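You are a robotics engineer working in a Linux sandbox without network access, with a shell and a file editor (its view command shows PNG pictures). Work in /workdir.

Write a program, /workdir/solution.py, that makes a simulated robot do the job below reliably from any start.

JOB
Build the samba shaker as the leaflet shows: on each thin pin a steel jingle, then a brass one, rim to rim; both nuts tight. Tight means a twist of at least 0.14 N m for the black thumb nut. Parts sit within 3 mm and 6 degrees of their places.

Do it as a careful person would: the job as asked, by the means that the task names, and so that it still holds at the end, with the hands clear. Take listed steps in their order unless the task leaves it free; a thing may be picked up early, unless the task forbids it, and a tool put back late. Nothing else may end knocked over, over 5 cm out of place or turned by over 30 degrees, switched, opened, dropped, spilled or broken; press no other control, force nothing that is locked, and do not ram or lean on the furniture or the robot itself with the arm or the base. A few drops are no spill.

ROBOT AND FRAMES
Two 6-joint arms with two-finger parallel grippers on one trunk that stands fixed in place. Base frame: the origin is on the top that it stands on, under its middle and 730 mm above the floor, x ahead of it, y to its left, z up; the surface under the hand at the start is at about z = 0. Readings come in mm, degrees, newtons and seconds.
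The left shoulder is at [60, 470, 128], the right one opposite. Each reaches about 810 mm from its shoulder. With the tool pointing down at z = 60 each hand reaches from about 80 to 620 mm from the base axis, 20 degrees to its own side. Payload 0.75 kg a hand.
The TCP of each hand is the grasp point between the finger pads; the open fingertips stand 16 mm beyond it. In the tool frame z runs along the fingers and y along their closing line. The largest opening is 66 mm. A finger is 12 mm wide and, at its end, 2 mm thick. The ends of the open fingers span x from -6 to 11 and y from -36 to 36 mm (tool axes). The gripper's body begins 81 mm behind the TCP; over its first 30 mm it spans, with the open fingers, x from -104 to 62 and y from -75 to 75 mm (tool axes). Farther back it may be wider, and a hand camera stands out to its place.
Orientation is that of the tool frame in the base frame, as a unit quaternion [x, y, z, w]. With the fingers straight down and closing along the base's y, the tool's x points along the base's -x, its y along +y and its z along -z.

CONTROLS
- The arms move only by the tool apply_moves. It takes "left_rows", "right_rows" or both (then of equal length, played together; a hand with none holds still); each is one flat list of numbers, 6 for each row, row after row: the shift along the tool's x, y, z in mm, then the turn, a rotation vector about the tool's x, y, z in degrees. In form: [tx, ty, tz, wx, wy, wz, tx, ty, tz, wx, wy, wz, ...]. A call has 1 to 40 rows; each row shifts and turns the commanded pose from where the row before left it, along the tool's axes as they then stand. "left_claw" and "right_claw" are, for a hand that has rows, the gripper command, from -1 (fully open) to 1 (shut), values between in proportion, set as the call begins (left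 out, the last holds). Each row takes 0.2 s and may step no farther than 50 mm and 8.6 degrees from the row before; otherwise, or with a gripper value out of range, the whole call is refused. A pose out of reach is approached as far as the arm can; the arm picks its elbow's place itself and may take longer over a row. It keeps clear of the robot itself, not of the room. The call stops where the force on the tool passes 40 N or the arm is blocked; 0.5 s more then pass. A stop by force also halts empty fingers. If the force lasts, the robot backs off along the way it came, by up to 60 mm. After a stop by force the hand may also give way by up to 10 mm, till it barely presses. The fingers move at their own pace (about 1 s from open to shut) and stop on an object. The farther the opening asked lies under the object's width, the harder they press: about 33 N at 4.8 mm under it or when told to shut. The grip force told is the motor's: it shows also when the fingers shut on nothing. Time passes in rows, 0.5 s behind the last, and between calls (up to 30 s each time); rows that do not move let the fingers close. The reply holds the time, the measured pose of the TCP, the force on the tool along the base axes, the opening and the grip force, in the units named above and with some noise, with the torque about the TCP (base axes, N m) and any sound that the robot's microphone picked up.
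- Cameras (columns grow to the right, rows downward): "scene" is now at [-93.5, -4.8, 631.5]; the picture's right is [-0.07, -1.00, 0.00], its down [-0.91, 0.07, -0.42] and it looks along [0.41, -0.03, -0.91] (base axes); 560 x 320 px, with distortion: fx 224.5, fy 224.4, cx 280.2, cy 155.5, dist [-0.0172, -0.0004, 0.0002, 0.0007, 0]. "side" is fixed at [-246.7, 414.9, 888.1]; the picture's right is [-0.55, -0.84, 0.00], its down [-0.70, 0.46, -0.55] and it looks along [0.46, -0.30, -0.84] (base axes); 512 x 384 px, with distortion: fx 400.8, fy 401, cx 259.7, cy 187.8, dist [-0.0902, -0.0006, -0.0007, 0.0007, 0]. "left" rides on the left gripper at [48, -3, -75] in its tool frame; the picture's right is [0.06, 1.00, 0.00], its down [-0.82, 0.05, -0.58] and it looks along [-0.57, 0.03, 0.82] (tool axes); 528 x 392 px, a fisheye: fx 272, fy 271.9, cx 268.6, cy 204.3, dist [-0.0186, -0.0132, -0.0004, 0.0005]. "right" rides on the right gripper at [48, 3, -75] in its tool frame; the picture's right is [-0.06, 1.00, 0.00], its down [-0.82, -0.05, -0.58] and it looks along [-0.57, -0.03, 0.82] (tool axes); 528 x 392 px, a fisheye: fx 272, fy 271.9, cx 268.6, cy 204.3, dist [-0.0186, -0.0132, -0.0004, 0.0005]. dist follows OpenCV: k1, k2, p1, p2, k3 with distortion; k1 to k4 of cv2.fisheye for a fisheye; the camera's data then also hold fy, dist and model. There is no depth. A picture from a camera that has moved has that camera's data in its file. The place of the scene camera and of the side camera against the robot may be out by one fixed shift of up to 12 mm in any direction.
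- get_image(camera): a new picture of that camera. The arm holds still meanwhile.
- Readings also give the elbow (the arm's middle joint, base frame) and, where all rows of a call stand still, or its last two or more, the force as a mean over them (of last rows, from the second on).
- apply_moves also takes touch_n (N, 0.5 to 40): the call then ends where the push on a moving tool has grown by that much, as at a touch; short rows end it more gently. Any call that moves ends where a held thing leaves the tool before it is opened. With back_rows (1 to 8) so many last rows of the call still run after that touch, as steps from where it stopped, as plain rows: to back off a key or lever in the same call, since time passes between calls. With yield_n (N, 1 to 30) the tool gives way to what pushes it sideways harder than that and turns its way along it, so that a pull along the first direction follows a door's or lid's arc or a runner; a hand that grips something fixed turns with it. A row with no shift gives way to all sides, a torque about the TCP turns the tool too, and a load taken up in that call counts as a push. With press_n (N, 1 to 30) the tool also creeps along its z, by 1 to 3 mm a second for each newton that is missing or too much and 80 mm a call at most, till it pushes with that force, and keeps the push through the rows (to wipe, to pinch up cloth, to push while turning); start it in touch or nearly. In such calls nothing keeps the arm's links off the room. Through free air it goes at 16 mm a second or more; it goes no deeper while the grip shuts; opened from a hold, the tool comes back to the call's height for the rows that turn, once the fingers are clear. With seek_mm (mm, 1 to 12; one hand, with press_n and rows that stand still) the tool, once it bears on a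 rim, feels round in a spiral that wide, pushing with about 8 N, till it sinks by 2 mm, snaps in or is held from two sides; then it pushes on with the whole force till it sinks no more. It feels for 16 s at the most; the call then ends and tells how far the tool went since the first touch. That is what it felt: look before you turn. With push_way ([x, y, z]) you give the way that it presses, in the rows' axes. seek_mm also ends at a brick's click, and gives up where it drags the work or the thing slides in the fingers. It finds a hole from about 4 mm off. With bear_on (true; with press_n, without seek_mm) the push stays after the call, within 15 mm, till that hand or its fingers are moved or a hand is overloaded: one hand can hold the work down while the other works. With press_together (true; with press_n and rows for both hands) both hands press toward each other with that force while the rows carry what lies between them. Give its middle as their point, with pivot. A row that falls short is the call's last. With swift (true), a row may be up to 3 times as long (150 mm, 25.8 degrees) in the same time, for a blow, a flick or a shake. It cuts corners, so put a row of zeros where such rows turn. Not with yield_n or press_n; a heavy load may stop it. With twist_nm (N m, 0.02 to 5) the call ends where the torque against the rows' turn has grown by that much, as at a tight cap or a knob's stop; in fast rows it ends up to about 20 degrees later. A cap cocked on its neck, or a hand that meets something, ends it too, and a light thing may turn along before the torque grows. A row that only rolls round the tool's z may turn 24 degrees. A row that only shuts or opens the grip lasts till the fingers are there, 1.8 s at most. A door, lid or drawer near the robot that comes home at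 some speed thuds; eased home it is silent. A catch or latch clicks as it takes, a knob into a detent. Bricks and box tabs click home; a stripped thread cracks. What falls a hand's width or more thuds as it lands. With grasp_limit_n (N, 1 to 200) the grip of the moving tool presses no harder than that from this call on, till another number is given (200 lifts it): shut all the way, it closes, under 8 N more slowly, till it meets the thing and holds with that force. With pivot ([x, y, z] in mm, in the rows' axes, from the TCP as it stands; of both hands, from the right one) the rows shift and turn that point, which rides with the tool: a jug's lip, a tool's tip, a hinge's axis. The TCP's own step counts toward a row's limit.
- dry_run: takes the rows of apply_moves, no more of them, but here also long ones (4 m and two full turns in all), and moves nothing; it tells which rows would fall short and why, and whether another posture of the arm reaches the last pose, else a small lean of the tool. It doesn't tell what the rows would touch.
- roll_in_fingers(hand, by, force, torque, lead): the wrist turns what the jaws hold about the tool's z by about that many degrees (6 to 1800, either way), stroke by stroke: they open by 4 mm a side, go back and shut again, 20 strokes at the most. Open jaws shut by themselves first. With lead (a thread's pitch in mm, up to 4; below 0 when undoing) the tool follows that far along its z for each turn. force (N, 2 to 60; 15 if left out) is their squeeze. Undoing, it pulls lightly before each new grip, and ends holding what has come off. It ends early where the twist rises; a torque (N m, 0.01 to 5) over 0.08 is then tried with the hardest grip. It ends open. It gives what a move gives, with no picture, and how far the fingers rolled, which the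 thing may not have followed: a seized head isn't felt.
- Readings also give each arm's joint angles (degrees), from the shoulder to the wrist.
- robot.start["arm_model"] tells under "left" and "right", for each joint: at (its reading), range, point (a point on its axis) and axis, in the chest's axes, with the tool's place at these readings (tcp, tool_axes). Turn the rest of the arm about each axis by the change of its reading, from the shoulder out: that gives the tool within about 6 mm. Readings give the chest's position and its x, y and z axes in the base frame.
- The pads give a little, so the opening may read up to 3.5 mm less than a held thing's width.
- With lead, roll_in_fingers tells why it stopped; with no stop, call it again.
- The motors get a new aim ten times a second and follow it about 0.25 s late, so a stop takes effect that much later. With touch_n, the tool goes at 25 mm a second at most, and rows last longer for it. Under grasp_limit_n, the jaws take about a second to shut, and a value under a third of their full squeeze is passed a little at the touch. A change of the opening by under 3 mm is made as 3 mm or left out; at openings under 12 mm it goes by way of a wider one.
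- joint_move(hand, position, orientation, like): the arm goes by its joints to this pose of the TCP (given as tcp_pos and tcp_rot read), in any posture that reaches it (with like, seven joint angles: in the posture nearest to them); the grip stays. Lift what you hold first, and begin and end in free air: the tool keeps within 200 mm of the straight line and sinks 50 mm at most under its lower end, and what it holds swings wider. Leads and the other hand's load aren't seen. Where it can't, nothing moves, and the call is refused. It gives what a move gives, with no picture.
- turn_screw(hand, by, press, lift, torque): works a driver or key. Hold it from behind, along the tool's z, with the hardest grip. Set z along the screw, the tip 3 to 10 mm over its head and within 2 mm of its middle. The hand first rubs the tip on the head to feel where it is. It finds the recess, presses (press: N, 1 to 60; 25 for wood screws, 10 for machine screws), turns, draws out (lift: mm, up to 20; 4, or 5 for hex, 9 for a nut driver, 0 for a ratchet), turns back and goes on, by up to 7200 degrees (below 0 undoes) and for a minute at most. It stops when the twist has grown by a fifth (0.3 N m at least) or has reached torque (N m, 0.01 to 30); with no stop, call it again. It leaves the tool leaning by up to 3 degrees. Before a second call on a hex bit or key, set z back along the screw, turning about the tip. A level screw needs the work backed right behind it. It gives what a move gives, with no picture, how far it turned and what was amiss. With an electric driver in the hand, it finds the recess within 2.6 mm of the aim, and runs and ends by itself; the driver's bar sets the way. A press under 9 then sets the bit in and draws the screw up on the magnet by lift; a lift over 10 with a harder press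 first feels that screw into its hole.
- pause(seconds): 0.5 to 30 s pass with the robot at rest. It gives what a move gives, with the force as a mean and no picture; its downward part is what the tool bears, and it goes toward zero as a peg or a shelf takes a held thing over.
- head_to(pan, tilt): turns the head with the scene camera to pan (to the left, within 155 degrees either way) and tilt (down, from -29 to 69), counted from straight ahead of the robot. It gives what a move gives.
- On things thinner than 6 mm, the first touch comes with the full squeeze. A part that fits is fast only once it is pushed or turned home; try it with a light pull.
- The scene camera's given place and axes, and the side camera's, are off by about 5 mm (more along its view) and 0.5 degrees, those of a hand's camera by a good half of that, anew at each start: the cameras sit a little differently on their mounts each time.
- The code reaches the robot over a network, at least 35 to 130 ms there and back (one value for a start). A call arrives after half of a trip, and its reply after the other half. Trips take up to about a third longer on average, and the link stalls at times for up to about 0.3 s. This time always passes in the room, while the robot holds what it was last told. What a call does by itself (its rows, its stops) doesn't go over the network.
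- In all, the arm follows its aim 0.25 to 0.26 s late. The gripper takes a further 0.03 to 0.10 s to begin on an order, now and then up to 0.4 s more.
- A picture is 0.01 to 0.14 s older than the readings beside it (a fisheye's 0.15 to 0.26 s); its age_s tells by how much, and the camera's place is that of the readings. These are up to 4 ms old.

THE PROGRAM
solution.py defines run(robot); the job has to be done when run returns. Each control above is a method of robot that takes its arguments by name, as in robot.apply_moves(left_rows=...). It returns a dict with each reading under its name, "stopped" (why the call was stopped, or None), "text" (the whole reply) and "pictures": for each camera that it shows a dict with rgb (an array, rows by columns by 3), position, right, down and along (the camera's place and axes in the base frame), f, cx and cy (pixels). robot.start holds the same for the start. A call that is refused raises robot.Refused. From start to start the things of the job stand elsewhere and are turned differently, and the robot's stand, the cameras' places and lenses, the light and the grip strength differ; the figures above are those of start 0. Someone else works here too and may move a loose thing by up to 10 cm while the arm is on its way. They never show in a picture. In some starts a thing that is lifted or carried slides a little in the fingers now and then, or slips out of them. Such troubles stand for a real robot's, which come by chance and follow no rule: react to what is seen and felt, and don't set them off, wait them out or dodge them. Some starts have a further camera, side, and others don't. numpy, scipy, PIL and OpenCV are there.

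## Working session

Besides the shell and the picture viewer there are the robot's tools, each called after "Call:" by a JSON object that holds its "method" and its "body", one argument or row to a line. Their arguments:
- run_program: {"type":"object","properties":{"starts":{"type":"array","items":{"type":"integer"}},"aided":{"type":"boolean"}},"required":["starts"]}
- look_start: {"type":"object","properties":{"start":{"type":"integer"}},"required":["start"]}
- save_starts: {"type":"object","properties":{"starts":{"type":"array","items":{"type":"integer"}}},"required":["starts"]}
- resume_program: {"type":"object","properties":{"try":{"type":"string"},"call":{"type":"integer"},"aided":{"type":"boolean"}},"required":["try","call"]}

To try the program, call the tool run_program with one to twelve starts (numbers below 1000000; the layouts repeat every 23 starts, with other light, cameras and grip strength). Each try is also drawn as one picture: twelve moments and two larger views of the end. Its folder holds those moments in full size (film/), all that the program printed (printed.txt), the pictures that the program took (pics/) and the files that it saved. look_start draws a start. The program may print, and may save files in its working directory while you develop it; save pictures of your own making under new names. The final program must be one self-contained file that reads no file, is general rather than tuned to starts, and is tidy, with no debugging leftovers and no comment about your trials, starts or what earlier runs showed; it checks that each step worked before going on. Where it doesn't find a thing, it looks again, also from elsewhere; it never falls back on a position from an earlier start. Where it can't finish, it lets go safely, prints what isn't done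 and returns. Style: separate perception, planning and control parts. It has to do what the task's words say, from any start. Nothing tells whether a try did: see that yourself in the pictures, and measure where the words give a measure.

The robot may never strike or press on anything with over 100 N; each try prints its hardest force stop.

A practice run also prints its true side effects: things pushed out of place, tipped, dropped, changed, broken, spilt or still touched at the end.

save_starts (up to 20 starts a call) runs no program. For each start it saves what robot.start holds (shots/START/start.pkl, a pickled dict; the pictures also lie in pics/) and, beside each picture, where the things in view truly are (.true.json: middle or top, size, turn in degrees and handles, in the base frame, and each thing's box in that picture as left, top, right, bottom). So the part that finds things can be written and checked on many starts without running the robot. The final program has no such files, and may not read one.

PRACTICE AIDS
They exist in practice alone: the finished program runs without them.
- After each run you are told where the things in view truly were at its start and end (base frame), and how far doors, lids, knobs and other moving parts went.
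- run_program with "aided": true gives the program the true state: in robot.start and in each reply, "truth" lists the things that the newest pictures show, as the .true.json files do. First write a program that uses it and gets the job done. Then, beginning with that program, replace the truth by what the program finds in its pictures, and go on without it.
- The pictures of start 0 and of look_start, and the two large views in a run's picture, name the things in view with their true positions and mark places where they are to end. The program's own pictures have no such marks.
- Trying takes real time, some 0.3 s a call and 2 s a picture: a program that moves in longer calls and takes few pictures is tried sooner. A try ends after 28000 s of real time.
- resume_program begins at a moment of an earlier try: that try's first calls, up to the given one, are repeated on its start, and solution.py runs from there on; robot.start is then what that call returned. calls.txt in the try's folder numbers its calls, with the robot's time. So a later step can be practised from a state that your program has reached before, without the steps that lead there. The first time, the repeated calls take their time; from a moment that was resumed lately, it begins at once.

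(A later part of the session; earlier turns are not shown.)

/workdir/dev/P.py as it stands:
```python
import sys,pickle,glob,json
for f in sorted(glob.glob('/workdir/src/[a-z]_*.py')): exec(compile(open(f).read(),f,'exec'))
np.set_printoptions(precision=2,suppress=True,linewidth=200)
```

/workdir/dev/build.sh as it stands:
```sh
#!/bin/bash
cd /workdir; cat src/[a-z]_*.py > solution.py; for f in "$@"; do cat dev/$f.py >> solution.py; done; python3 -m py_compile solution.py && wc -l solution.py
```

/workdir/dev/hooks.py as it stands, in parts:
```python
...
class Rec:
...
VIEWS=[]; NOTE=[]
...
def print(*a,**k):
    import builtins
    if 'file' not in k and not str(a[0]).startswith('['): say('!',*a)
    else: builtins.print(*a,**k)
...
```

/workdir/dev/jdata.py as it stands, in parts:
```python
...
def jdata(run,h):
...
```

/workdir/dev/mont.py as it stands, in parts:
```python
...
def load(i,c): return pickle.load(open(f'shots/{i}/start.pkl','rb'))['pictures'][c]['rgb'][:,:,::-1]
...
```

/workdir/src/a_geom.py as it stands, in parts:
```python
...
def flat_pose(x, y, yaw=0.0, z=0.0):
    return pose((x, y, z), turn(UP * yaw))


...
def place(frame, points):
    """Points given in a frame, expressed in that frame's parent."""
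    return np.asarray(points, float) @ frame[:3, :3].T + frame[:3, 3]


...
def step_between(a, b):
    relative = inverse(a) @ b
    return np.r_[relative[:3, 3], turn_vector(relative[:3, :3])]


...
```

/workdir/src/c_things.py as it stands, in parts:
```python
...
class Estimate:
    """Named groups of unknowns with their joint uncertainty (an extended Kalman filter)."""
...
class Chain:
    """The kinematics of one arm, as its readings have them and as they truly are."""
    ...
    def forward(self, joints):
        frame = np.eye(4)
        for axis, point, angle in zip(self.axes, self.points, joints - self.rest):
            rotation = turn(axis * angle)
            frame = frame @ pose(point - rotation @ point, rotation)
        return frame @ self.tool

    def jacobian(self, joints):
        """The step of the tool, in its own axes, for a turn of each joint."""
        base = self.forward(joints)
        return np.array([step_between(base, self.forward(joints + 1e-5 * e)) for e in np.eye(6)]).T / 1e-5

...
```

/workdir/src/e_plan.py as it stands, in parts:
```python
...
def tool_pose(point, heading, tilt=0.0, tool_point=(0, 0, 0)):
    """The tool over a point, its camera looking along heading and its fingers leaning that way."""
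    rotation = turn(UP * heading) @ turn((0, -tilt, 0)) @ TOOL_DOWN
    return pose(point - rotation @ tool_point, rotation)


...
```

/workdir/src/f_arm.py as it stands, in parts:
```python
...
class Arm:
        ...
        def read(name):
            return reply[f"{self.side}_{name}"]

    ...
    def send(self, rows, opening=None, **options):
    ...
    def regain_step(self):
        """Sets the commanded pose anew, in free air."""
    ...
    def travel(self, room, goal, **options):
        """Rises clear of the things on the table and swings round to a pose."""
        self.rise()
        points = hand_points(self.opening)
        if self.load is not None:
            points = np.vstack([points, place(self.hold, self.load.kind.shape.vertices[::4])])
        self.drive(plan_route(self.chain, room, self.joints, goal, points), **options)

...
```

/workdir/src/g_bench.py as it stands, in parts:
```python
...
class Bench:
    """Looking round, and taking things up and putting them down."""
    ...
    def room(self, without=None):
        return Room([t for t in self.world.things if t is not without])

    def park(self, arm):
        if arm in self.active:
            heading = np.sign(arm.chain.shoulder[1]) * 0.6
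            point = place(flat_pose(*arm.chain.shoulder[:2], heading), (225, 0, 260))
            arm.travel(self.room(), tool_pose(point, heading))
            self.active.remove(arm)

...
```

View /workdir/view/m1.png

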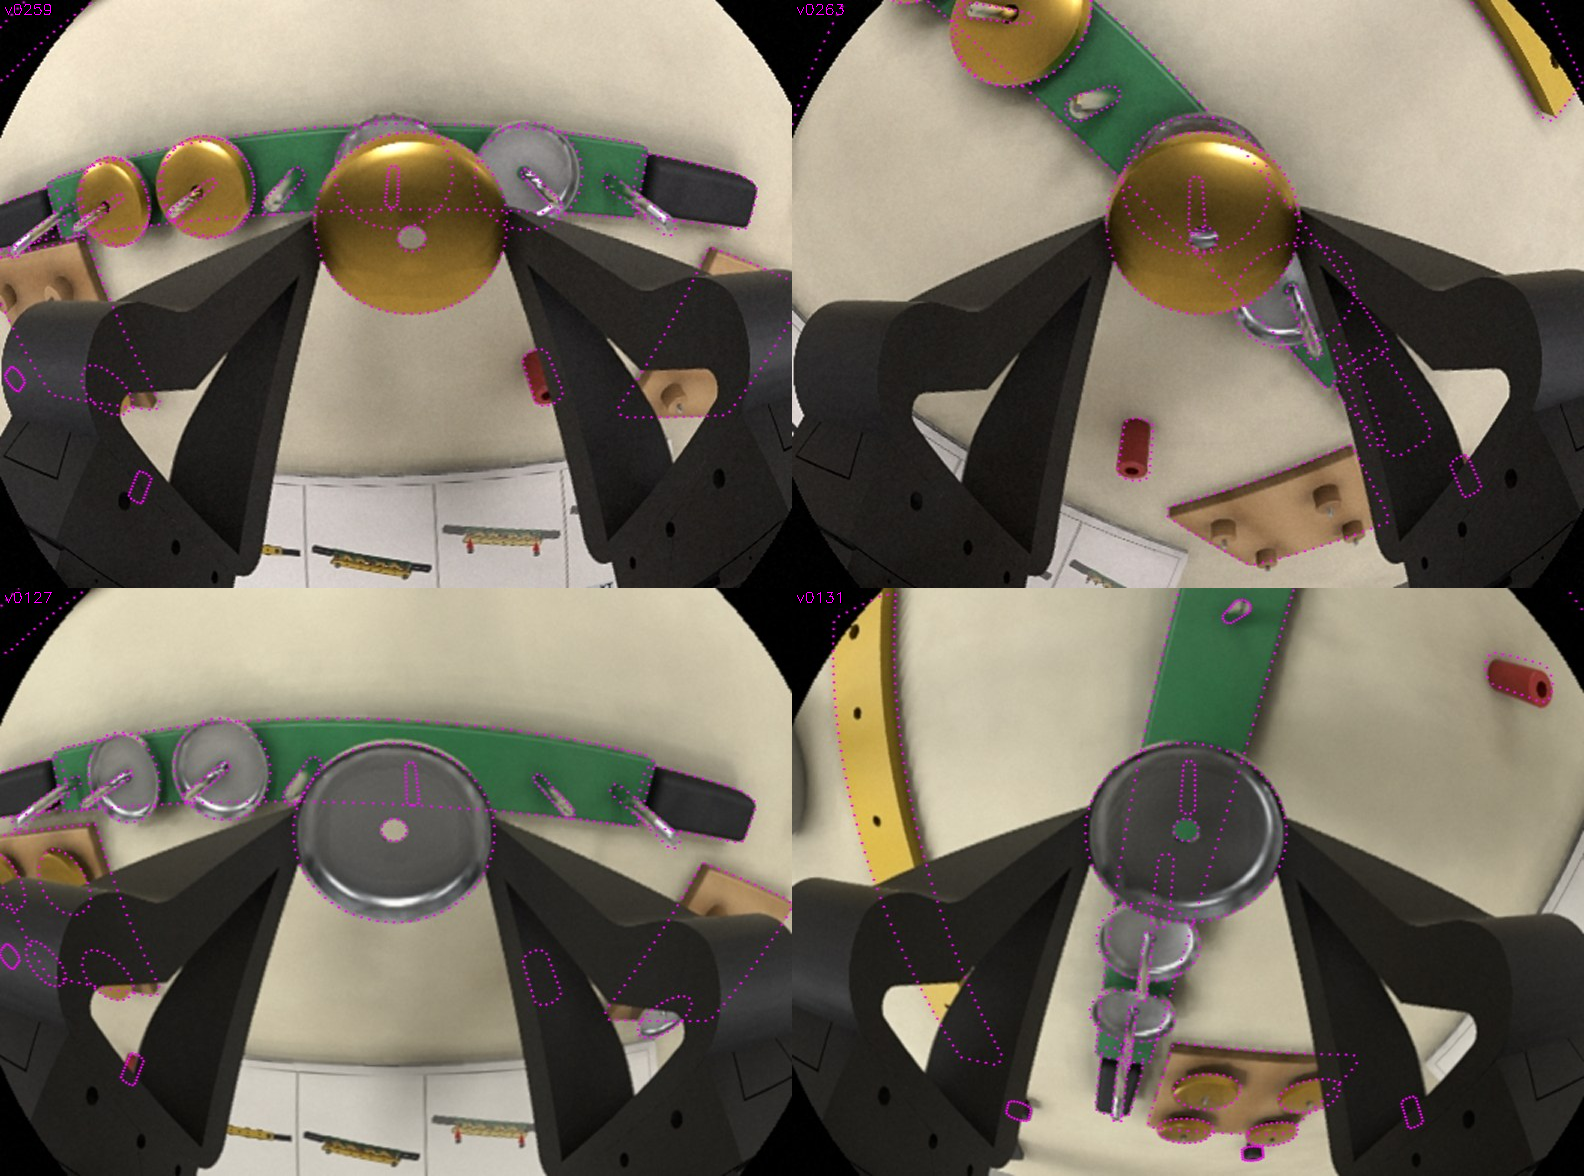

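```bash
cd /workdir && cat > dev/x2.py <<'EOF'

def run(robot):
    global REC
    REC=Rec(robot)
    b=Bench(REC); out=[]
    arm=b.arms[0]; arm.regain_step(); b.arms[1].regain_step()
    b.park(b.arms[1])
    for r in (520,):
        arm.travel(b.room(), tool_pose(place(flat_pose(60,470,-1.1),(r,0,130)),-1.1))
        for j,st,n in ((1,0.2,16),(4,0.1,16),(0,0.1,14),(2,0.2,12),(3,0.1,12)):
            for sg in (1,-1,1):
                row=[]
                for k in range(n):
                    c=arm.command+np.eye(6)[j]*np.radians(st)*sg
                    q0=arm.joints
                    arm.send([step_between(arm.chain.forward(arm.command),arm.chain.forward(c))]); arm.command=c
                    d=np.degrees(arm.joints-q0)
                    row.append('%.2f'%d[j]+('(%d:%.2f)'%(np.argmax(abs(d)*(1-np.eye(6)[j])),max(abs(d)*(1-np.eye(6)[j]))) if max(abs(d)*(1-np.eye(6)[j]))>0.04 else ''))
                print('[j%d %+.1f]'%(j,st*sg),' '.join(row),'e=%.2f'%np.degrees(arm.command-arm.joints)[j])
EOF
dev/build.sh hooks x2
```

```text
1791 solution.py
```

Call:
{"method": "run_program", "body": {
  "starts": [3]
}}

```text
start 3: the program ran to its end; ended at 172 s after 214 calls; force stops 0; side effects: none; picture: runs/019_start3/film.png
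truly, at the start (base frame, mm): green shaker frame middle [265.0, 0.0, 32.0], turned -90.0 degrees; steel jingle middle [354.0, 312.0, 28.0], turned -99.0 degrees; steel jingle middle [431.0, 299.0, 28.0], turned -99.0 degrees; steel jingle middle [342.0, 235.0, 28.0], turned -99.0 degrees; steel jingle middle [419.0, 222.0, 28.0], turned -99.0 degrees; brass jingle middle [328.0, -175.0, 23.0], turned -88.0 degrees; brass jingle middle [406.0, -173.0, 23.0], turned -88.0 degrees; brass jingle middle [331.0, -253.0, 23.0], turned -88.0 degrees; brass jingle middle [409.0, -250.0, 23.0], turned -88.0 degrees; red spacer middle [386.0, 115.0, 15.0], turned -44.0 degrees; red spacer middle [250.0, 322.0, 15.0], turned -93.0 degrees; red spacer middle [560.0, -232.0, 15.0], turned 54.0 degrees; yellow top rail middle [131.0, -57.0, 5.0], turned 99.0 degrees; black thumb nut middle [186.0, -297.0, 10.0], turned 80.0 degrees; black thumb nut middle [423.0, -331.0, 10.0], turned -39.0 degrees; jingle peg board middle [369.0, -213.0, 16.0], turned -88.0 degrees
truly, at the end (base frame, mm): green shaker frame middle [265.0, 0.0, 32.0], turned -90.0 degrees; steel jingle middle [354.0, 312.0, 28.0], turned -99.0 degrees; steel jingle middle [431.0, 299.0, 28.0], turned -99.0 degrees; steel jingle middle [342.0, 235.0, 28.0], turned -99.0 degrees; steel jingle middle [419.0, 222.0, 28.0], turned -99.0 degrees; brass jingle middle [328.0, -175.0, 23.0], turned -88.0 degrees; brass jingle middle [406.0, -173.0, 23.0], turned -88.0 degrees; brass jingle middle [331.0, -253.0, 23.0], turned -88.0 degrees; brass jingle middle [409.0, -250.0, 23.0], turned -88.0 degrees; red spacer middle [386.0, 115.0, 15.0], turned -44.0 degrees; red spacer middle [250.0, 322.0, 15.0], turned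 -93.0 degrees; red spacer middle [560.0, -232.0, 15.0], turned 54.0 degrees; yellow top rail middle [131.0, -57.0, 5.0], turned 99.0 degrees; black thumb nut middle [186.0, -297.0, 10.0], turned 80.0 degrees; black thumb nut middle [423.0, -331.0, 10.0], turned -39.0 degrees; jingle peg board middle [369.0, -213.0, 16.0], turned -88.0 degrees
-0.03(5:0.13) 0.09(4:0.16) e=-0.18
[j1 -0.2] 0.09(4:0.20) 0.17(4:0.64) -0.08(4:0.38) -0.03(4:0.09) 0.08(4:0.22) -0.06(4:0.18) 0.05(2:0.11) -0.06(4:0.09) -0.02(2:0.25) -0.16(2:0.27) -0.07(2:0.22) -0.13(2:0.07) -0.20(4:0.15) -0.15(4:0.09) -0.31(3:0.31) -0.09(3:0.06) e=-2.39
[j1 +0.2] 0.02(2:0.07) 0.00(4:0.25) -0.05(2:0.28) -0.12(2:0.22) 0.05(4:0.15) 0.01(4:0.15) -0.04(4:0.12) -0.03(4:0.12) 0.09(2:0.14) 0.35(4:0.27) -0.01(4:0.12) 0.49(2:0.12) -0.00(4:0.17) 0.04(4:0.14) 0.09(4:0.22) 0.47(4:0.47) e=-0.54
[j4 +0.1] -0.06(2:0.06) 0.00 -0.03 0.49(1:0.23) 0.02(2:0.04) 0.00 0.23(2:0.06) 0.03(2:0.06) 0.02(2:0.04) 0.48(2:0.26) 0.02 0.00 -0.00(2:0.33) 0.00 0.02(2:0.04) 0.33(2:0.19) e=0.01
[j4 -0.1] 0.00 0.15 -0.08(3:0.06) -0.29(3:0.07) 0.03(2:0.06) 0.00 -0.35(3:0.08) -0.02 0.00 0.02(2:0.04) -0.40(5:0.05) 0.00 0.00 0.00 -0.63(2:0.11) 0.22(2:0.17) e=-0.23
[j4 +0.1] 0.00 -0.10(2:0.15) -0.09(2:0.15) 0.31(3:0.07) 0.00 0.00 0.56(5:0.09) 0.00 0.02(2:0.04) -0.19(2:0.08) 0.33(3:0.08) 0.00 0.03 0.52(2:0.07) 0.00 0.04(2:0.06) e=-0.05
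[j0 +0.1] 0.00 0.00(2:0.06) 0.11(3:0.24) 0.23(4:0.11) 0.00(2:0.04) 0.17(2:0.08) -0.02(3:0.25) 0.03(4:0.14) 0.07(4:0.16) 0.19(4:0.16) 0.01 0.15(5:0.05) 0.16(3:0.15) 0.07(4:0.30) e=0.29
[j0 -0.1] 0.04(5:0.06) 0.00 0.00(2:0.04) 0.02(3:0.16) 0.03(4:0.29) -0.19(5:0.10) -0.09(4:0.04) -0.06(2:0.10) -0.19(4:0.20) -0.01(4:0.22) -0.11(5:0.10) -0.13(4:0.30) 0.01(4:0.17) -0.17(5:0.09) e=-0.27
[j0 +0.1] -0.01 -0.01 -0.02(4:0.16) 0.01 0.00 0.05(2:0.26) 0.03(5:0.07) 0.09(4:0.46) 0.19(4:0.44) 0.09(5:0.09) 0.07(5:0.09) 0.15(4:0.05) 0.03 0.27(3:0.24) e=0.20
[j2 +0.2] -0.02(4:0.09) 0.19(4:0.04) 0.26(4:0.17) 0.28(3:0.09) 0.03(4:0.07) 0.64(4:0.31) 0.13(4:0.07) 0.02(4:0.08) 0.42(4:0.10) -0.17(4:0.32) 0.54(4:0.28) -0.13(4:0.31) e=0.19
[j2 -0.2] 0.06(4:0.10) -0.00(4:0.42) 0.03(4:0.51) -0.16(4:0.34) -0.93(4:0.49) -0.05(4:0.25) 0.00(4:0.13) -0.03(4:0.46) -0.04 -0.58(4:0.43) -0.26(4:0.26) 0.09(4:0.10) e=-0.34
[j2 +0.2] -0.08(4:0.28) 0.10(4:0.15) -0.10(4:0.24) 0.08(4:0.52) 0.20(4:0.26) 0.54(4:0.45) 0.31(4:0.15) -0.10(4:0.67) 0.20(4:0.29) 0.13(1:0.16) 0.42(4:0.15) 0.12(1:0.10) e=0.22
[j3 +0.1] 0.00(2:0.16) 0.00 0.00 0.28(4:0.58) 0.06(4:0.13) 0.00(2:0.04) 0.00 0.42(4:0.32) 0.04(4:0.18) 0.00 0.00 0.00 e=0.43
[j3 -0.1] 0.09(4:0.11) -0.00(2:0.04) -0.03(4:0.23) -0.00(2:0.04) 0.00 -0.26(2:0.11) 0.00 0.00 0.00(2:0.04) -0.29(4:0.16) 0.00 -0.09(4:0.07) e=-0.19
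[j3 +0.1] 0.00 -0.00 -0.00 0.00 0.22(4:0.21) -0.00 0.00(2:0.04) 0.03(4:0.25) 0.16(4:0.06) -0.01(5:0.09) 0.21(4:0.14) 0.00 e=0.39
```

```bash
cd /workdir && cat > dev/q1.py <<'EOF'
exec(open('dev/jdata.py').read().split("if __name__")[0])
D=jdata('runs/019_start3','left')
np.set_printoptions(precision=2,suppress=True,linewidth=200,formatter={'float':lambda v:'%6.2f'%v})
for d in D[int(sys.argv[1]):int(sys.argv[2])]: print(d['n'],'dc',np.argmax(abs(d['dc'])),'%.1f'%d['dc'][np.argmax(abs(d['dc']))],'e',d['e'],'F',d['F'])
EOF
python3 dev/q1.py 0 100; sed -n 10,14p runs/019_start3/calls.txt | cut -c1-300
```

```text
10 15.3 s apply_moves
11 16.1 s apply_moves
12 16.9 s apply_moves
13 17.6 s apply_moves
14 18.4 s apply_movesTraceback (most recent call last):
  File "/workdir/dev/q1.py", line 2, in <module>
    D=jdata('runs/019_start3','left')
  File "<string>", line 3, in jdata
FileNotFoundError: [Errno 2] No such file or directory: 'runs/019_start3/log.pkl'
```

```bash
cd /workdir && cat > dev/x2.py <<'EOF'

def run(robot):
    global REC
    REC=Rec(robot)
    b=Bench(REC); out=[]
    arm=b.arms[0]; arm.regain_step(); b.arms[1].regain_step()
    b.park(b.arms[1])
    arm.travel(b.room(), tool_pose(place(flat_pose(60,470,-1.1),(520,0,130)),-1.1))
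    def go(*ds):
        rows=[]
        for d in ds:
            c=arm.command+np.radians(d)
            rows.append(step_between(arm.chain.forward(arm.command),arm.chain.forward(c))); arm.command=c
        arm.send(rows)
    E=np.eye(6)
    for k in range(10): go(E[1]*0.2)
    for k in range(4): go(E[1]*0)
    for k in range(10): go(E[4]*0.1)
    for k in range(5): go(E[1]*-2); go(E[1]*2)
    for k in range(5): go(E[4]*-0.6); go(E[4]*0.6)
    for k in range(5): go(E[4]*-2); go(E[4]*2)
    for k in range(8): go(E[4]*-1.5,E[4]*1.6)
    for k in range(8): go(E[5]*-3,E[5]*3+E[4]*0.1)
    for k in range(4): go(*[E[1]*-0.25]*8); go(*[E[1]*0.25]*8)
    for k in range(4): go(E[1]*-2,E[1]*0,E[1]*0); go(E[1]*2,E[1]*0,E[1]*0)
    pickle.dump(dict(views=VIEWS,log=REC.log,start=robot.start),open('log.pkl','wb'))
EOF
dev/build.sh hooks x2; sed -i 's/runs\/019_start3/runs\/020_start3/' dev/q1.py
```

```text
1798 solution.py
```

Call:
{"method": "run_program", "body": {
  "starts": [3]
}}

```text
start 3: the program ran to its end; ended at 94 s after 90 calls; force stops 0; side effects: none; picture: runs/020_start3/film.png
truly, at the start (base frame, mm): green shaker frame middle [265.0, 0.0, 32.0], turned -90.0 degrees; steel jingle middle [354.0, 312.0, 28.0], turned -99.0 degrees; steel jingle middle [431.0, 299.0, 28.0], turned -99.0 degrees; steel jingle middle [342.0, 235.0, 28.0], turned -99.0 degrees; steel jingle middle [419.0, 222.0, 28.0], turned -99.0 degrees; brass jingle middle [328.0, -175.0, 23.0], turned -88.0 degrees; brass jingle middle [406.0, -173.0, 23.0], turned -88.0 degrees; brass jingle middle [331.0, -253.0, 23.0], turned -88.0 degrees; brass jingle middle [409.0, -250.0, 23.0], turned -88.0 degrees; red spacer middle [386.0, 115.0, 15.0], turned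 -44.0 degrees; red spacer middle [250.0, 322.0, 15.0], turned -93.0 degrees; red spacer middle [560.0, -232.0, 15.0], turned 54.0 degrees; yellow top rail middle [131.0, -57.0, 5.0], turned 99.0 degrees; black thumb nut middle [186.0, -297.0, 10.0], turned 80.0 degrees; black thumb nut middle [423.0, -331.0, 10.0], turned -39.0 degrees; jingle peg board middle [369.0, -213.0, 16.0], turned -88.0 degrees
truly, at the end (base frame, mm): green shaker frame middle [265.0, 0.0, 32.0], turned -90.0 degrees; steel jingle middle [354.0, 312.0, 28.0], turned -99.0 degrees; steel jingle middle [431.0, 299.0, 28.0], turned -99.0 degrees; steel jingle middle [342.0, 235.0, 28.0], turned -99.0 degrees; steel jingle middle [419.0, 222.0, 28.0], turned -99.0 degrees; brass jingle middle [328.0, -175.0, 23.0], turned -88.0 degrees; brass jingle middle [406.0, -173.0, 23.0], turned -88.0 degrees; brass jingle middle [331.0, -253.0, 23.0], turned -88.0 degrees; brass jingle middle [409.0, -250.0, 23.0], turned -88.0 degrees; red spacer middle [386.0, 115.0, 15.0], turned -44.0 degrees; red spacer middle [250.0, 322.0, 15.0], turned -93.0 degrees; red spacer middle [560.0, -232.0, 15.0], turned 54.0 degrees; yellow top rail middle [131.0, -57.0, 5.0], turned 99.0 degrees; black thumb nut middle [186.0, -297.0, 10.0], turned 80.0 degrees; black thumb nut middle [423.0, -331.0, 10.0], turned -39.0 degrees; jingle peg board middle [369.0, -213.0, 16.0], turned -88.0 degrees
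```

```bash
cd /workdir && python3 dev/q1.py 0 120 | cut -c1-70
```

```text
2 dc 2 0.0 e [ -0.01  -0.39   0.03   0.05  -0.05  -0.00] F [0.2, -1.2,
3 dc 2 0.0 e [ -0.01  -0.39  -0.23   0.04   0.04  -0.00] F [0.4, -0.7,
4 dc 5 -49.8 e [  0.27  -0.04  -1.91  -0.19   0.19  -0.36] F [-4.0, 7.
5 dc 1 0.2 e [  0.18  -0.12  -1.56  -0.03   0.16  -0.40] F [-4.4, 7.3,
6 dc 1 0.2 e [  0.20  -0.38  -1.20   0.16   0.13  -0.29] F [-3.5, 8.4,
7 dc 1 0.2 e [  0.18  -0.24  -1.37   0.10   0.27  -0.31] F [-3.5, 5.9,
8 dc 1 0.2 e [  0.22  -0.42  -1.03   0.08   0.05  -0.27] F [-2.7, 6.3,
9 dc 1 0.2 e [  0.13  -0.45  -1.14   0.22   0.18  -0.21] F [-3.5, 7.3,
10 dc 1 0.2 e [  0.13  -0.33  -1.00   0.22   0.12  -0.22] F [-2.5, 3.8
11 dc 1 0.2 e [  0.15  -0.10  -1.08   0.14   0.48  -0.19] F [-1.1, 3.3
12 dc 1 0.2 e [  0.20  -0.38  -0.88   0.10   0.25  -0.14] F [-3.0, 4.8
13 dc 1 0.2 e [  0.17  -0.28  -1.06   0.14   0.39  -0.17] F [-2.0, 4.2
14 dc 1 0.2 e [  0.18  -0.28  -0.80   0.14   0.31  -0.16] F [-0.7, 2.5
15 dc 1 -0.0 e [  0.16  -0.29  -0.80   0.14   0.32  -0.18] F [-2.4, 2.
16 dc 1 -0.0 e [  0.16  -0.29  -0.81   0.14   0.34  -0.18] F [-1.7, 2.
17 dc 1 -0.0 e [  0.15  -0.28  -0.85   0.14   0.37  -0.19] F [-1.4, 1.
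18 dc 1 -0.0 e [  0.15  -0.31  -0.82   0.14   0.37  -0.19] F [-1.8, 2.
19 dc 4 0.1 e [  0.17  -0.77  -0.51  -0.05  -0.34  -0.10] F [-2.7, 6.7
20 dc 4 0.1 e [  0.16  -0.80  -0.47  -0.05  -0.26  -0.10] F [-2.7, 6.3
21 dc 4 0.1 e [  0.16  -0.80  -0.47  -0.05  -0.16  -0.10] F [-1.5, 0.6
22 dc 4 0.1 e [  0.16  -0.80  -0.47  -0.05  -0.06  -0.10] F [-0.7, 1.7
23 dc 4 0.1 e [  0.16  -0.82  -0.44  -0.05   0.04  -0.11] F [-0.9, 0.5
24 dc 4 0.1 e [  0.15  -0.77  -0.66  -0.05   0.30  -0.12] F [-0.3, 0.3
25 dc 4 0.1 e [  0.15  -0.87  -0.48  -0.07   0.07  -0.12] F [0.1, 1.7,
26 dc 4 0.1 e [  0.15  -0.87  -0.50  -0.07   0.19  -0.12] F [-1.4, 2.1
27 dc 4 0.1 e [  0.14  -0.90  -0.46  -0.07   0.27  -0.12] F [0.2, 1.9,
28 dc 4 0.1 e [  0.11  -0.78  -0.65  -0.03   0.29  -0.16] F [-0.7, 1.6
29 dc 1 -2.0 e [  0.10  -2.54  -0.47   0.00  -0.29  -0.17] F [0.5, 0.7
30 dc 1 2.0 e [  0.14  -0.61  -0.33  -0.07  -0.04  -0.13] F [-1.7, 3.3
31 dc 1 -2.0 e [  0.16  -2.37  -0.25  -0.11  -0.20  -0.10] F [1.3, -2.
32 dc 1 2.0 e [  0.10  -0.84  -0.30   0.06  -0.06  -0.17] F [-3.1, 6.3
33 dc 1 -2.0 e [  0.13  -2.76  -0.03   0.04  -0.67  -0.14] F [0.5, 0.0
34 dc 1 2.0 e [  0.08  -0.92  -0.07   0.00  -0.31  -0.19] F [-2.5, 6.5
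35 dc 1 -2.0 e [  0.13  -2.15  -0.06   0.05   0.09  -0.19] F [5.1, -6.
36 dc 1 2.0 e [  0.12  -0.40  -0.18  -0.13   0.17  -0.20] F [0.6, -0.8
37 dc 1 -2.0 e [  0.08  -2.46  -0.08  -0.01  -0.35  -0.18] F [1.6, -4.
38 dc 1 2.0 e [  0.11  -0.39  -0.13   0.03   0.16  -0.22] F [-0.1, -1.
39 dc 4 -0.6 e [  0.12  -0.88  -0.03   0.01  -0.32  -0.21] F [0.1, 0.6
40 dc 4 0.6 e [  0.07  -0.81  -0.18   0.18  -0.02  -0.21] F [-1.6, 3.8
41 dc 4 -0.6 e [  0.11  -0.96  -0.06  -0.17  -0.51  -0.15] F [-1.3, 2.
42 dc 4 0.6 e [  0.10  -0.96  -0.06  -0.06  -0.38  -0.17] F [-2.7, 6.5
43 dc 4 -0.6 e [  0.11  -0.95  -0.10  -0.07  -0.54  -0.15] F [-3.1, 5.
44 dc 4 0.6 e [  0.12  -0.89  -0.22  -0.11   0.28  -0.14] F [1.4, -3.5
45 dc 4 -0.6 e [  0.09  -0.99  -0.05   0.14  -0.40  -0.18] F [-0.7, 1.
46 dc 4 0.6 e [  0.08  -0.90  -0.33   0.14   0.38  -0.20] F [1.6, -3.7
47 dc 4 -0.6 e [  0.08  -0.98  -0.21   0.12  -0.51  -0.19] F [-2.8, 7.
48 dc 4 0.6 e [  0.08  -0.95  -0.28   0.12   0.12  -0.20] F [0.8, 0.7,
49 dc 4 -2.0 e [  0.08  -0.93  -0.31   0.13  -0.52  -0.26] F [-2.5, 5.
50 dc 4 2.0 e [  0.09  -1.01  -0.20   0.08   0.26  -0.18] F [0.8, -1.0
51 dc 4 -2.0 e [  0.06  -0.96  -0.30   0.09  -0.35  -0.28] F [-1.4, 2.
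52 dc 4 2.0 e [  0.10  -0.99  -0.25   0.02   0.20  -0.17] F [-0.6, 2.0
53 dc 4 -2.0 e [  0.09  -0.99  -0.24   0.10  -0.38  -0.25] F [-2.2, 4.
54 dc 4 2.0 e [  0.10  -1.04  -0.18   0.00  -0.08  -0.17] F [-1.9, 2.7
55 dc 4 -2.0 e [  0.06  -1.07  -0.12  -0.00  -0.36  -0.27] F [-0.5, 0.
56 dc 4 2.0 e [  0.05  -1.04  -0.14  -0.08   0.20  -0.21] F [-0.2, -2.
57 dc 4 -2.0 e [  0.07  -1.00  -0.38  -0.09  -0.53  -0.26] F [-2.9, 5.
58 dc 4 2.0 e [  0.06  -1.14  -0.12  -0.04   0.12  -0.21] F [0.3, -0.8
59 dc 4 0.1 e [  0.09  -1.05  -0.30  -0.19   0.28  -0.17] F [0.3, 0.3,
60 dc 4 0.1 e [  0.06  -1.03  -0.33  -0.02  -0.00  -0.21] F [-0.6, 2.6
61 dc 4 0.1 e [  0.04  -1.00  -0.37  -0.02   0.12  -0.23] F [-0.7, 1.0
62 dc 4 0.1 e [  0.12  -1.14  -0.19  -0.14  -0.02  -0.14] F [-0.7, 1.7
63 dc 4 0.1 e [  0.08  -1.07  -0.32   0.15  -0.03  -0.19] F [-1.2, 0.9
64 dc 4 0.1 e [  0.07  -0.96  -0.49  -0.08   0.40  -0.19] F [0.1, -1.6
65 dc 4 0.1 e [  0.05  -1.13  -0.19   0.05   0.16  -0.22] F [0.6, -1.2
66 dc 4 0.1 e [  0.10  -1.12  -0.24   0.01  -0.22  -0.16] F [-1.6, 2.6
67 dc 4 0.1 e [  0.08  -0.98  -0.48   0.10   0.08   0.48] F [0.1, -0.2
68 dc 4 0.1 e [  0.07  -1.07  -0.34   0.13  -0.03   0.31] F [0.6, 1.7,
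69 dc 4 0.1 e [  0.08  -1.12  -0.25   0.08  -0.06   0.48] F [-0.6, 1.4
70 dc 4 0.1 e [  0.06  -1.02  -0.43   0.11  -0.04   0.36] F [-0.7, 1.6
71 dc 4 0.1 e [  0.02  -1.02  -0.42   0.09  -0.21   0.32] F [-1.5, 5.1
72 dc 4 0.1 e [  0.06  -1.11  -0.29   0.16   0.21   0.20] F [1.2, -2.1
73 dc 4 0.1 e [  0.01  -1.13  -0.21   0.18  -0.17   0.31] F [-0.4, 0.6
74 dc 4 0.1 e [  0.03  -1.15  -0.17   0.03  -0.12   0.43] F [0.5, -0.1
75 dc 1 -2.0 e [  0.02  -2.17  -0.29   0.14  -0.12   0.01] F [2.6, -5.
76 dc 1 2.0 e [  0.00  -0.60  -0.33   0.12   0.09   0.15] F [-1.2, 3.8
77 dc 1 -2.0 e [  0.06  -2.55  -0.24   0.04  -0.40   0.11] F [0.7, -1.
78 dc 1 2.0 e [  0.04  -0.63  -0.38   0.06   0.07   0.18] F [-2.4, 6.0
79 dc 1 -2.0 e [  0.06  -2.47  -0.11   0.12  -0.25   0.05] F [1.6, -3.
80 dc 1 2.0 e [  0.02  -0.81  -0.09   0.20  -0.25   0.16] F [-2.5, 4.9
81 dc 1 -2.0 e [  0.01  -2.38  -0.09   0.08  -0.21   0.15] F [3.1, -5.
82 dc 1 2.0 e [  0.06  -0.63  -0.42   0.00   0.02   0.20] F [-2.0, 4.3
83 dc 1 -2.0 e [  0.03  -2.38  -0.24   0.06  -0.32   0.18] F [0.6, -1.
84 dc 1 2.0 e [  0.02  -0.46  -0.31   0.08   0.09   0.17] F [-1.5, 1.3
85 dc 1 -2.0 e [  0.00  -2.16  -0.42   0.08  -0.10   0.15] F [1.1, -2.
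86 dc 1 2.0 e [  0.02  -0.54  -0.36   0.16  -0.11   0.16] F [-0.5, 2.7
87 dc 1 -2.0 e [  0.03  -2.21  -0.34   0.12  -0.29   0.18] F [1.9, -2.
88 dc 1 2.0 e [  0.02  -0.40  -0.28   0.04   0.16   0.16] F [0.4, 0.9,
89 dc 1 -2.0 e [  0.02  -2.35  -0.39   0.12  -0.10   0.17] F [0.2, -0.
90 dc 1 2.0 e [  0.04  -0.63  -0.22  -0.04  -0.03   0.19] F [-0.7, 2.7
```

```bash
cd /workdir && cat > dev/q2.py <<'EOF'
import pickle,sys,numpy as np
L=pickle.load(open('runs/020_start3/log.pkl','rb'))
for n,nm,kw,r in L['log']:
    if int(sys.argv[1])<=n<=int(sys.argv[2]): print(n,r['left_tcp_pos'],r['left_tcp_rot'],r['left_joint angles'],r['left_elbow'])
print(L['log'][20][3]['text'])
EOF
python3 dev/q2.py 4 48
```

```text
4 [293.6, 10.3, 120.6] [0.523, 0.853, 0.006, -0.01] [63.1, 35.0, 0.0, 58.6, 0.0, 87.7, 0.0] [160.0, 273.1, 340.1]
5 [293.9, 9.1, 119.8] [0.523, 0.852, 0.007, -0.009] [63.1, 35.3, 0.0, 58.4, -0.1, 87.6, -0.1] [160.1, 272.0, 339.1]
6 [295.2, 8.4, 117.6] [0.524, 0.852, 0.009, -0.009] [63.1, 35.7, 0.0, 58.0, -0.3, 87.7, -0.1] [161.0, 271.0, 336.9]
7 [294.8, 8.4, 116.1] [0.524, 0.852, 0.009, -0.01] [63.1, 35.9, 0.0, 57.9, -0.3, 87.8, -0.1] [161.0, 270.0, 336.1]
8 [295.2, 8.1, 114.5] [0.524, 0.852, 0.01, -0.012] [63.1, 36.2, 0.0, 57.7, -0.3, 87.9, -0.1] [162.0, 269.0, 334.9]
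9 [294.9, 8.0, 111.8] [0.525, 0.851, 0.012, -0.013] [63.1, 36.5, 0.0, 57.7, -0.3, 87.8, -0.2] [162.0, 267.9, 334.1]
10 [295.0, 7.7, 111.8] [0.525, 0.851, 0.012, -0.013] [63.1, 36.5, 0.0, 57.7, -0.3, 87.8, -0.2] [162.0, 267.9, 334.1]
11 [295.4, 6.8, 111.6] [0.525, 0.851, 0.01, -0.011] [63.1, 36.6, 0.0, 57.7, -0.3, 87.5, -0.2] [162.0, 267.9, 334.1]
12 [295.6, 7.1, 108.3] [0.525, 0.851, 0.012, -0.015] [63.2, 36.9, 0.0, 57.7, -0.3, 87.6, -0.2] [163.2, 267.0, 332.1]
13 [295.3, 7.3, 106.4] [0.525, 0.851, 0.013, -0.016] [63.2, 37.1, 0.0, 57.7, -0.3, 87.6, -0.2] [163.0, 265.9, 330.9]
14 [295.7, 6.7, 106.0] [0.525, 0.851, 0.013, -0.016] [63.2, 37.2, 0.0, 57.7, -0.3, 87.4, -0.2] [163.0, 265.9, 330.9]
15 [295.6, 6.6, 105.9] [0.525, 0.851, 0.013, -0.016] [63.2, 37.2, 0.0, 57.7, -0.3, 87.4, -0.2] [163.0, 265.9, 330.9]
16 [295.6, 6.6, 105.8] [0.525, 0.851, 0.013, -0.016] [63.2, 37.2, 0.0, 57.7, -0.3, 87.4, -0.2] [163.0, 265.9, 330.9]
17 [295.5, 6.6, 105.7] [0.525, 0.851, 0.013, -0.016] [63.2, 37.2, 0.0, 57.7, -0.3, 87.4, -0.2] [163.0, 265.9, 330.9]
18 [295.5, 6.5, 105.6] [0.525, 0.851, 0.013, -0.016] [63.2, 37.3, 0.0, 57.7, -0.3, 87.4, -0.2] [163.0, 265.9, 330.9]
19 [294.3, 7.9, 103.1] [0.525, 0.85, 0.016, -0.024] [63.2, 37.8, 0.0, 57.2, -0.1, 88.4, -0.2] [163.9, 264.2, 329.2]
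20 [294.3, 7.8, 103.1] [0.525, 0.85, 0.016, -0.024] [63.2, 37.8, 0.0, 57.2, -0.1, 88.4, -0.2] [163.9, 264.2, 329.2]
21 [294.3, 7.8, 103.1] [0.525, 0.85, 0.016, -0.024] [63.2, 37.8, 0.0, 57.2, -0.1, 88.4, -0.2] [163.9, 264.0, 328.0]
22 [294.3, 7.8, 103.1] [0.525, 0.85, 0.016, -0.024] [63.2, 37.8, 0.0, 57.2, -0.1, 88.4, -0.2] [163.9, 264.0, 328.0]
23 [294.3, 7.7, 103.0] [0.525, 0.85, 0.016, -0.024] [63.2, 37.8, 0.0, 57.2, -0.1, 88.4, -0.2] [163.9, 264.0, 328.0]
24 [294.1, 7.9, 102.4] [0.525, 0.85, 0.016, -0.024] [63.2, 37.8, 0.0, 57.3, -0.1, 88.3, -0.2] [163.9, 264.0, 328.0]
25 [293.8, 8.3, 102.4] [0.525, 0.85, 0.017, -0.026] [63.2, 37.8, 0.0, 57.3, -0.1, 88.4, -0.2] [163.9, 264.0, 328.0]
26 [293.8, 8.3, 102.3] [0.525, 0.85, 0.017, -0.026] [63.2, 37.8, 0.0, 57.3, -0.1, 88.4, -0.2] [163.9, 264.0, 328.0]
27 [293.8, 8.2, 102.3] [0.525, 0.85, 0.017, -0.026] [63.2, 37.9, 0.0, 57.3, -0.1, 88.4, -0.2] [163.9, 264.0, 328.0]
28 [293.2, 9.0, 102.4] [0.525, 0.85, 0.018, -0.027] [63.2, 37.9, 0.0, 57.3, -0.1, 88.7, -0.2] [163.9, 264.0, 328.0]
29 [292.7, 10.1, 105.6] [0.525, 0.85, 0.019, -0.028] [63.2, 37.6, 0.0, 57.1, -0.1, 89.2, -0.2] [164.0, 265.1, 329.0]
30 [293.4, 8.9, 105.6] [0.525, 0.85, 0.017, -0.026] [63.2, 37.6, 0.0, 57.1, -0.1, 88.9, -0.2] [164.0, 265.1, 329.0]
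31 [293.4, 9.1, 108.2] [0.525, 0.85, 0.016, -0.025] [63.2, 37.3, 0.0, 57.1, -0.1, 89.0, -0.2] [163.2, 265.1, 331.0]
32 [293.5, 9.0, 103.7] [0.525, 0.85, 0.019, -0.027] [63.2, 37.8, 0.0, 57.1, -0.2, 89.0, -0.2] [164.2, 264.1, 328.9]
33 [293.2, 10.0, 105.9] [0.525, 0.85, 0.02, -0.029] [63.2, 37.7, 0.0, 56.9, -0.2, 89.4, -0.2] [164.2, 264.1, 328.9]
34 [293.1, 8.8, 104.2] [0.525, 0.85, 0.019, -0.028] [63.2, 38.0, 0.0, 56.7, -0.2, 89.3, -0.2] [164.0, 263.1, 327.9]
35 [294.5, 7.6, 111.1] [0.525, 0.851, 0.014, -0.019] [63.2, 37.2, 0.0, 56.7, -0.2, 88.8, -0.2] [163.0, 265.9, 331.0]
36 [293.7, 7.5, 108.2] [0.525, 0.851, 0.014, -0.022] [63.2, 37.5, 0.0, 56.7, -0.1, 88.8, -0.2] [164.0, 264.9, 330.1]
37 [293.1, 8.8, 108.3] [0.525, 0.85, 0.017, -0.025] [63.2, 37.5, 0.0, 56.7, -0.1, 89.3, -0.2] [164.0, 264.9, 330.1]
38 [294.2, 7.6, 108.5] [0.525, 0.851, 0.015, -0.021] [63.2, 37.4, 0.0, 56.8, -0.2, 88.8, -0.2] [163.1, 265.1, 330.1]
39 [294.5, 7.0, 104.6] [0.525, 0.851, 0.016, -0.023] [63.2, 37.8, 0.0, 56.9, -0.2, 88.5, -0.2] [164.0, 263.9, 328.8]
40 [293.9, 8.5, 104.6] [0.525, 0.85, 0.019, -0.025] [63.2, 37.8, 0.0, 56.9, -0.3, 88.9, -0.2] [164.0, 263.9, 328.8]
41 [293.5, 7.4, 103.8] [0.525, 0.85, 0.016, -0.026] [63.2, 37.9, 0.0, 56.8, 0.0, 88.8, -0.2] [163.8, 263.0, 328.0]
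42 [293.0, 9.0, 103.9] [0.525, 0.85, 0.019, -0.029] [63.2, 37.9, 0.0, 56.8, -0.1, 89.2, -0.2] [163.8, 263.0, 328.0]
43 [293.7, 7.8, 103.7] [0.525, 0.85, 0.017, -0.026] [63.2, 37.9, 0.0, 56.8, -0.1, 88.8, -0.2] [163.8, 263.0, 328.0]
44 [293.8, 7.5, 103.6] [0.525, 0.85, 0.016, -0.025] [63.2, 37.9, 0.0, 56.8, -0.1, 88.7, -0.2] [163.8, 263.0, 328.0]
45 [294.5, 7.5, 103.5] [0.525, 0.85, 0.018, -0.024] [63.2, 37.9, 0.0, 56.8, -0.3, 88.7, -0.2] [163.8, 263.0, 328.0]
46 [294.2, 7.8, 102.9] [0.525, 0.85, 0.018, -0.024] [63.2, 38.0, 0.0, 57.0, -0.3, 88.6, -0.2] [163.8, 263.0, 328.0]
47 [293.9, 8.3, 102.8] [0.525, 0.85, 0.019, -0.026] [63.2, 38.0, 0.0, 57.0, -0.3, 88.8, -0.2] [163.8, 263.0, 328.0]
48 [293.8, 8.4, 102.8] [0.525, 0.85, 0.019, -0.026] [63.2, 38.0, 0.0, 56.9, -0.3, 88.9, -0.2] [163.8, 263.0, 328.0]
t: 23.3
left_tcp_pos: [294.3, 7.8, 103.1]
left_tcp_rot: [0.525, 0.85, 0.016, -0.024]
left_contact_force: [-1.5, 0.6, 0.6]
left_moment: [0.05, -0.05, 0.01]
left_grip_width: 66.0
left_gripper_force: 0.0
left_joint angles: [63.2, 37.8, 0.0, 57.2, -0.1, 88.4, -0.2]
left_elbow: [163.9, 264.0, 328.0]
right_tcp_pos: [242.9, -595.9, 258.0]
right_tcp_rot: [0.296, 0.955, -0.003, -0.005]
right_contact_force: [2.2, 0.3, 1.3]
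right_moment: [0.03, -0.02, -0.02]
right_grip_width: 66.0
right_gripper_force: 0.0
right_joint angles: [-34.1, -25.3, 0.0, 109.0, -0.5, 96.8, 0.2]
right_elbow: [-2.0, -427.8, 425.0]
left joints allow a turn about the tool's z of: [170.0, -170.0]
chest position: [-0.1, 0.2, 128.0]
chest axes: [[1.0, 0.0, 0.0], [0.0, 1.0, 0.0], [0.0, 0.0, 1.0]]
head pan, tilt: [-5.4, 59.4]
```

```bash
cd /workdir && cat > dev/q3.py <<'EOF'
exec(open('dev/jdata.py').read().split("if __name__")[0])
run='runs/020_start3'
L=pickle.load(open(run+'/log.pkl','rb')); C=Chain(Estimate(),L['start'],'left')
D={d['n']:d for d in jdata(run,'left')}
np.set_printoptions(precision=2,suppress=True,linewidth=200,formatter={'float':lambda v:'%6.2f'%v})
rows=[]
for n,nm,kw,r in L['log']:
    if n not in D: continue
    d=D[n]; q=d['q']; J=C.jacobian(q); R=C.forward(q)[:3,:3]
    tau=-(J[:3].T@(R.T@np.array(r['left_contact_force']))/1000+J[3:].T@(R.T@np.array(r['left_moment'])))
    raw=np.array(r['left_joint angles'])[Chain.JOINTS]
    e=d['e']+np.degrees(q)-raw
    rows.append((n,e,tau))
    if n>=4 and n<60: print(n,'dc',np.argmax(abs(d['dc'])),'%4.1f'%d['dc'][np.argmax(abs(d['dc']))],'e',e[[1,2,3,4]],'tau',tau[[1,2,3,4]])
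EOF
python3 dev/q3.py
```

```text
4 dc 5 -49.8 e [  0.01  -1.89  -0.17   0.20] tau [ -0.70  -2.22  -0.03  -1.73]
5 dc 1  0.2 e [ -0.09  -1.69  -0.07   0.30] tau [ -0.96  -2.39  -0.16  -1.75]
6 dc 1  0.2 e [ -0.29  -1.29   0.13   0.20] tau [ -1.12  -2.54   0.08  -1.74]
7 dc 1  0.2 e [ -0.29  -1.19   0.13   0.10] tau [ -0.70  -1.83  -0.03  -1.31]
8 dc 1  0.2 e [ -0.39  -0.99   0.13   0.00] tau [ -0.72  -1.89   0.11  -1.42]
9 dc 1  0.2 e [ -0.49  -0.99   0.13   0.10] tau [ -0.76  -2.13   0.08  -1.56]
10 dc 1  0.2 e [ -0.29  -0.99   0.13   0.10] tau [ -0.25  -1.14  -0.06  -0.98]
11 dc 1  0.2 e [ -0.19  -0.99   0.13   0.40] tau [  0.71  -0.36   0.11  -0.76]
12 dc 1  0.2 e [ -0.29  -0.99   0.13   0.30] tau [ -0.16  -1.26  -0.13  -1.07]
13 dc 1  0.2 e [ -0.29  -0.99   0.13   0.30] tau [ -0.04  -1.03   0.06  -0.97]
14 dc 1  0.2 e [ -0.19  -0.99   0.13   0.50] tau [  0.23  -0.45   0.19  -0.59]
15 dc 1 -0.0 e [ -0.19  -0.99   0.13   0.50] tau [  0.58  -0.43  -0.18  -0.76]
16 dc 1 -0.0 e [ -0.19  -0.99   0.13   0.50] tau [ -0.25  -0.83  -0.05  -0.70]
17 dc 1 -0.0 e [ -0.19  -0.99   0.13   0.50] tau [  0.56  -0.21  -0.06  -0.54]
18 dc 1 -0.0 e [ -0.29  -0.99   0.13   0.50] tau [ -0.13  -0.73  -0.11  -0.66]
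19 dc 4  0.1 e [ -0.79  -0.49  -0.07  -0.40] tau [ -0.67  -1.88   0.16  -1.39]
20 dc 4  0.1 e [ -0.79  -0.49  -0.07  -0.30] tau [ -1.02  -2.02   0.12  -1.36]
21 dc 4  0.1 e [ -0.79  -0.49  -0.07  -0.20] tau [  0.26  -0.12  -0.15  -0.27]
22 dc 4  0.1 e [ -0.79  -0.49  -0.07  -0.10] tau [ -0.04  -0.43   0.07  -0.42]
23 dc 4  0.1 e [ -0.79  -0.49  -0.07   0.00] tau [  0.47   0.07  -0.08  -0.21]
24 dc 4  0.1 e [ -0.79  -0.59  -0.07   0.20] tau [  0.05  -0.03   0.01  -0.02]
25 dc 4  0.1 e [ -0.79  -0.59  -0.07   0.20] tau [ -0.07  -0.31   0.19  -0.21]
26 dc 4  0.1 e [ -0.79  -0.59  -0.07   0.30] tau [  0.28  -0.36  -0.05  -0.47]
27 dc 4  0.1 e [ -0.89  -0.59  -0.07   0.40] tau [  0.23  -0.18   0.23  -0.26]
28 dc 4  0.1 e [ -0.89  -0.59  -0.07   0.20] tau [ -0.23  -0.46   0.04  -0.26]
29 dc 1 -2.0 e [ -2.59  -0.39  -0.07  -0.30] tau [ -1.74  -1.01   0.17   0.04]
30 dc 1  2.0 e [ -0.59  -0.39  -0.07   0.00] tau [ -0.08  -0.80   0.02  -0.68]
31 dc 1 -2.0 e [ -2.29  -0.39  -0.07  -0.10] tau [ -0.81   0.20   0.06   0.70]
32 dc 1  2.0 e [ -0.79  -0.39   0.03  -0.10] tau [ -1.14  -2.09  -0.04  -1.31]
33 dc 1 -2.0 e [ -2.69  -0.19   0.03  -0.50] tau [ -1.05  -0.50   0.09   0.16]
34 dc 1  2.0 e [ -0.99   0.01   0.03  -0.40] tau [ -0.99  -1.99   0.17  -1.31]
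35 dc 1 -2.0 e [ -2.19   0.01   0.03   0.10] tau [  0.76   2.18   0.29   1.62]
36 dc 1  2.0 e [ -0.49   0.01  -0.07   0.10] tau [  0.96   0.72   0.04   0.13]
37 dc 1 -2.0 e [ -2.49   0.01  -0.07  -0.40] tau [ -1.02   0.33  -0.07   0.86]
38 dc 1  2.0 e [ -0.39  -0.09   0.03   0.10] tau [  0.88   0.68  -0.11   0.11]
39 dc 4 -0.6 e [ -0.79  -0.19   0.03  -0.20] tau [  0.25   0.01   0.10  -0.16]
40 dc 4  0.6 e [ -0.79  -0.19   0.13   0.00] tau [ -0.34  -1.03  -0.01  -0.75]
41 dc 4 -0.6 e [ -0.89  -0.09  -0.17  -0.50] tau [ -0.04  -0.63   0.01  -0.62]
42 dc 4  0.6 e [ -0.89  -0.09  -0.07  -0.30] tau [ -0.29  -1.60   0.09  -1.31]
43 dc 4 -0.6 e [ -0.89  -0.09  -0.07  -0.50] tau [ -0.64  -1.59  -0.09  -1.15]
44 dc 4  0.6 e [ -0.89  -0.09  -0.07   0.20] tau [  0.56   1.13  -0.06   0.80]
45 dc 4 -0.6 e [ -0.89  -0.09   0.13  -0.40] tau [  0.22  -0.28  -0.01  -0.42]
46 dc 4  0.6 e [ -0.99  -0.29   0.13   0.30] tau [  0.56   1.11  -0.03   0.68]
47 dc 4 -0.6 e [ -0.99  -0.29   0.13  -0.50] tau [ -0.79  -1.99   0.17  -1.40]
48 dc 4  0.6 e [ -0.99  -0.19   0.13   0.00] tau [ -0.14  -0.10   0.22   0.03]
49 dc 4 -2.0 e [ -0.99  -0.19   0.13  -0.60] tau [ -0.68  -1.73   0.10  -1.30]
50 dc 4  2.0 e [ -0.99  -0.19   0.13   0.30] tau [  0.32   0.47   0.05   0.32]
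51 dc 4 -2.0 e [ -0.99  -0.19   0.03  -0.40] tau [ -0.46  -0.91  -0.04  -0.65]
52 dc 4  2.0 e [ -0.99  -0.19   0.13   0.20] tau [  0.11  -0.35   0.08  -0.35]
53 dc 4 -2.0 e [ -0.99  -0.19   0.13  -0.40] tau [ -0.65  -1.35   0.02  -0.97]
54 dc 4  2.0 e [ -0.99  -0.19   0.03   0.00] tau [  0.30  -0.49  -0.04  -0.59]
55 dc 4 -2.0 e [ -1.09  -0.09   0.03  -0.40] tau [ -0.07  -0.22  -0.01  -0.21]
56 dc 4  2.0 e [ -1.09  -0.19  -0.07   0.20] tau [  0.46   0.69  -0.22   0.43]
57 dc 4 -2.0 e [ -1.09  -0.29  -0.07  -0.60] tau [ -0.25  -1.56   0.01  -1.38]
58 dc 4  2.0 e [ -1.09  -0.29  -0.07   0.20] tau [  0.27   0.35  -0.05   0.20]
59 dc 4  0.1 e [ -1.09  -0.29  -0.17   0.20] tau [  0.05   0.02   0.14   0.03]
```

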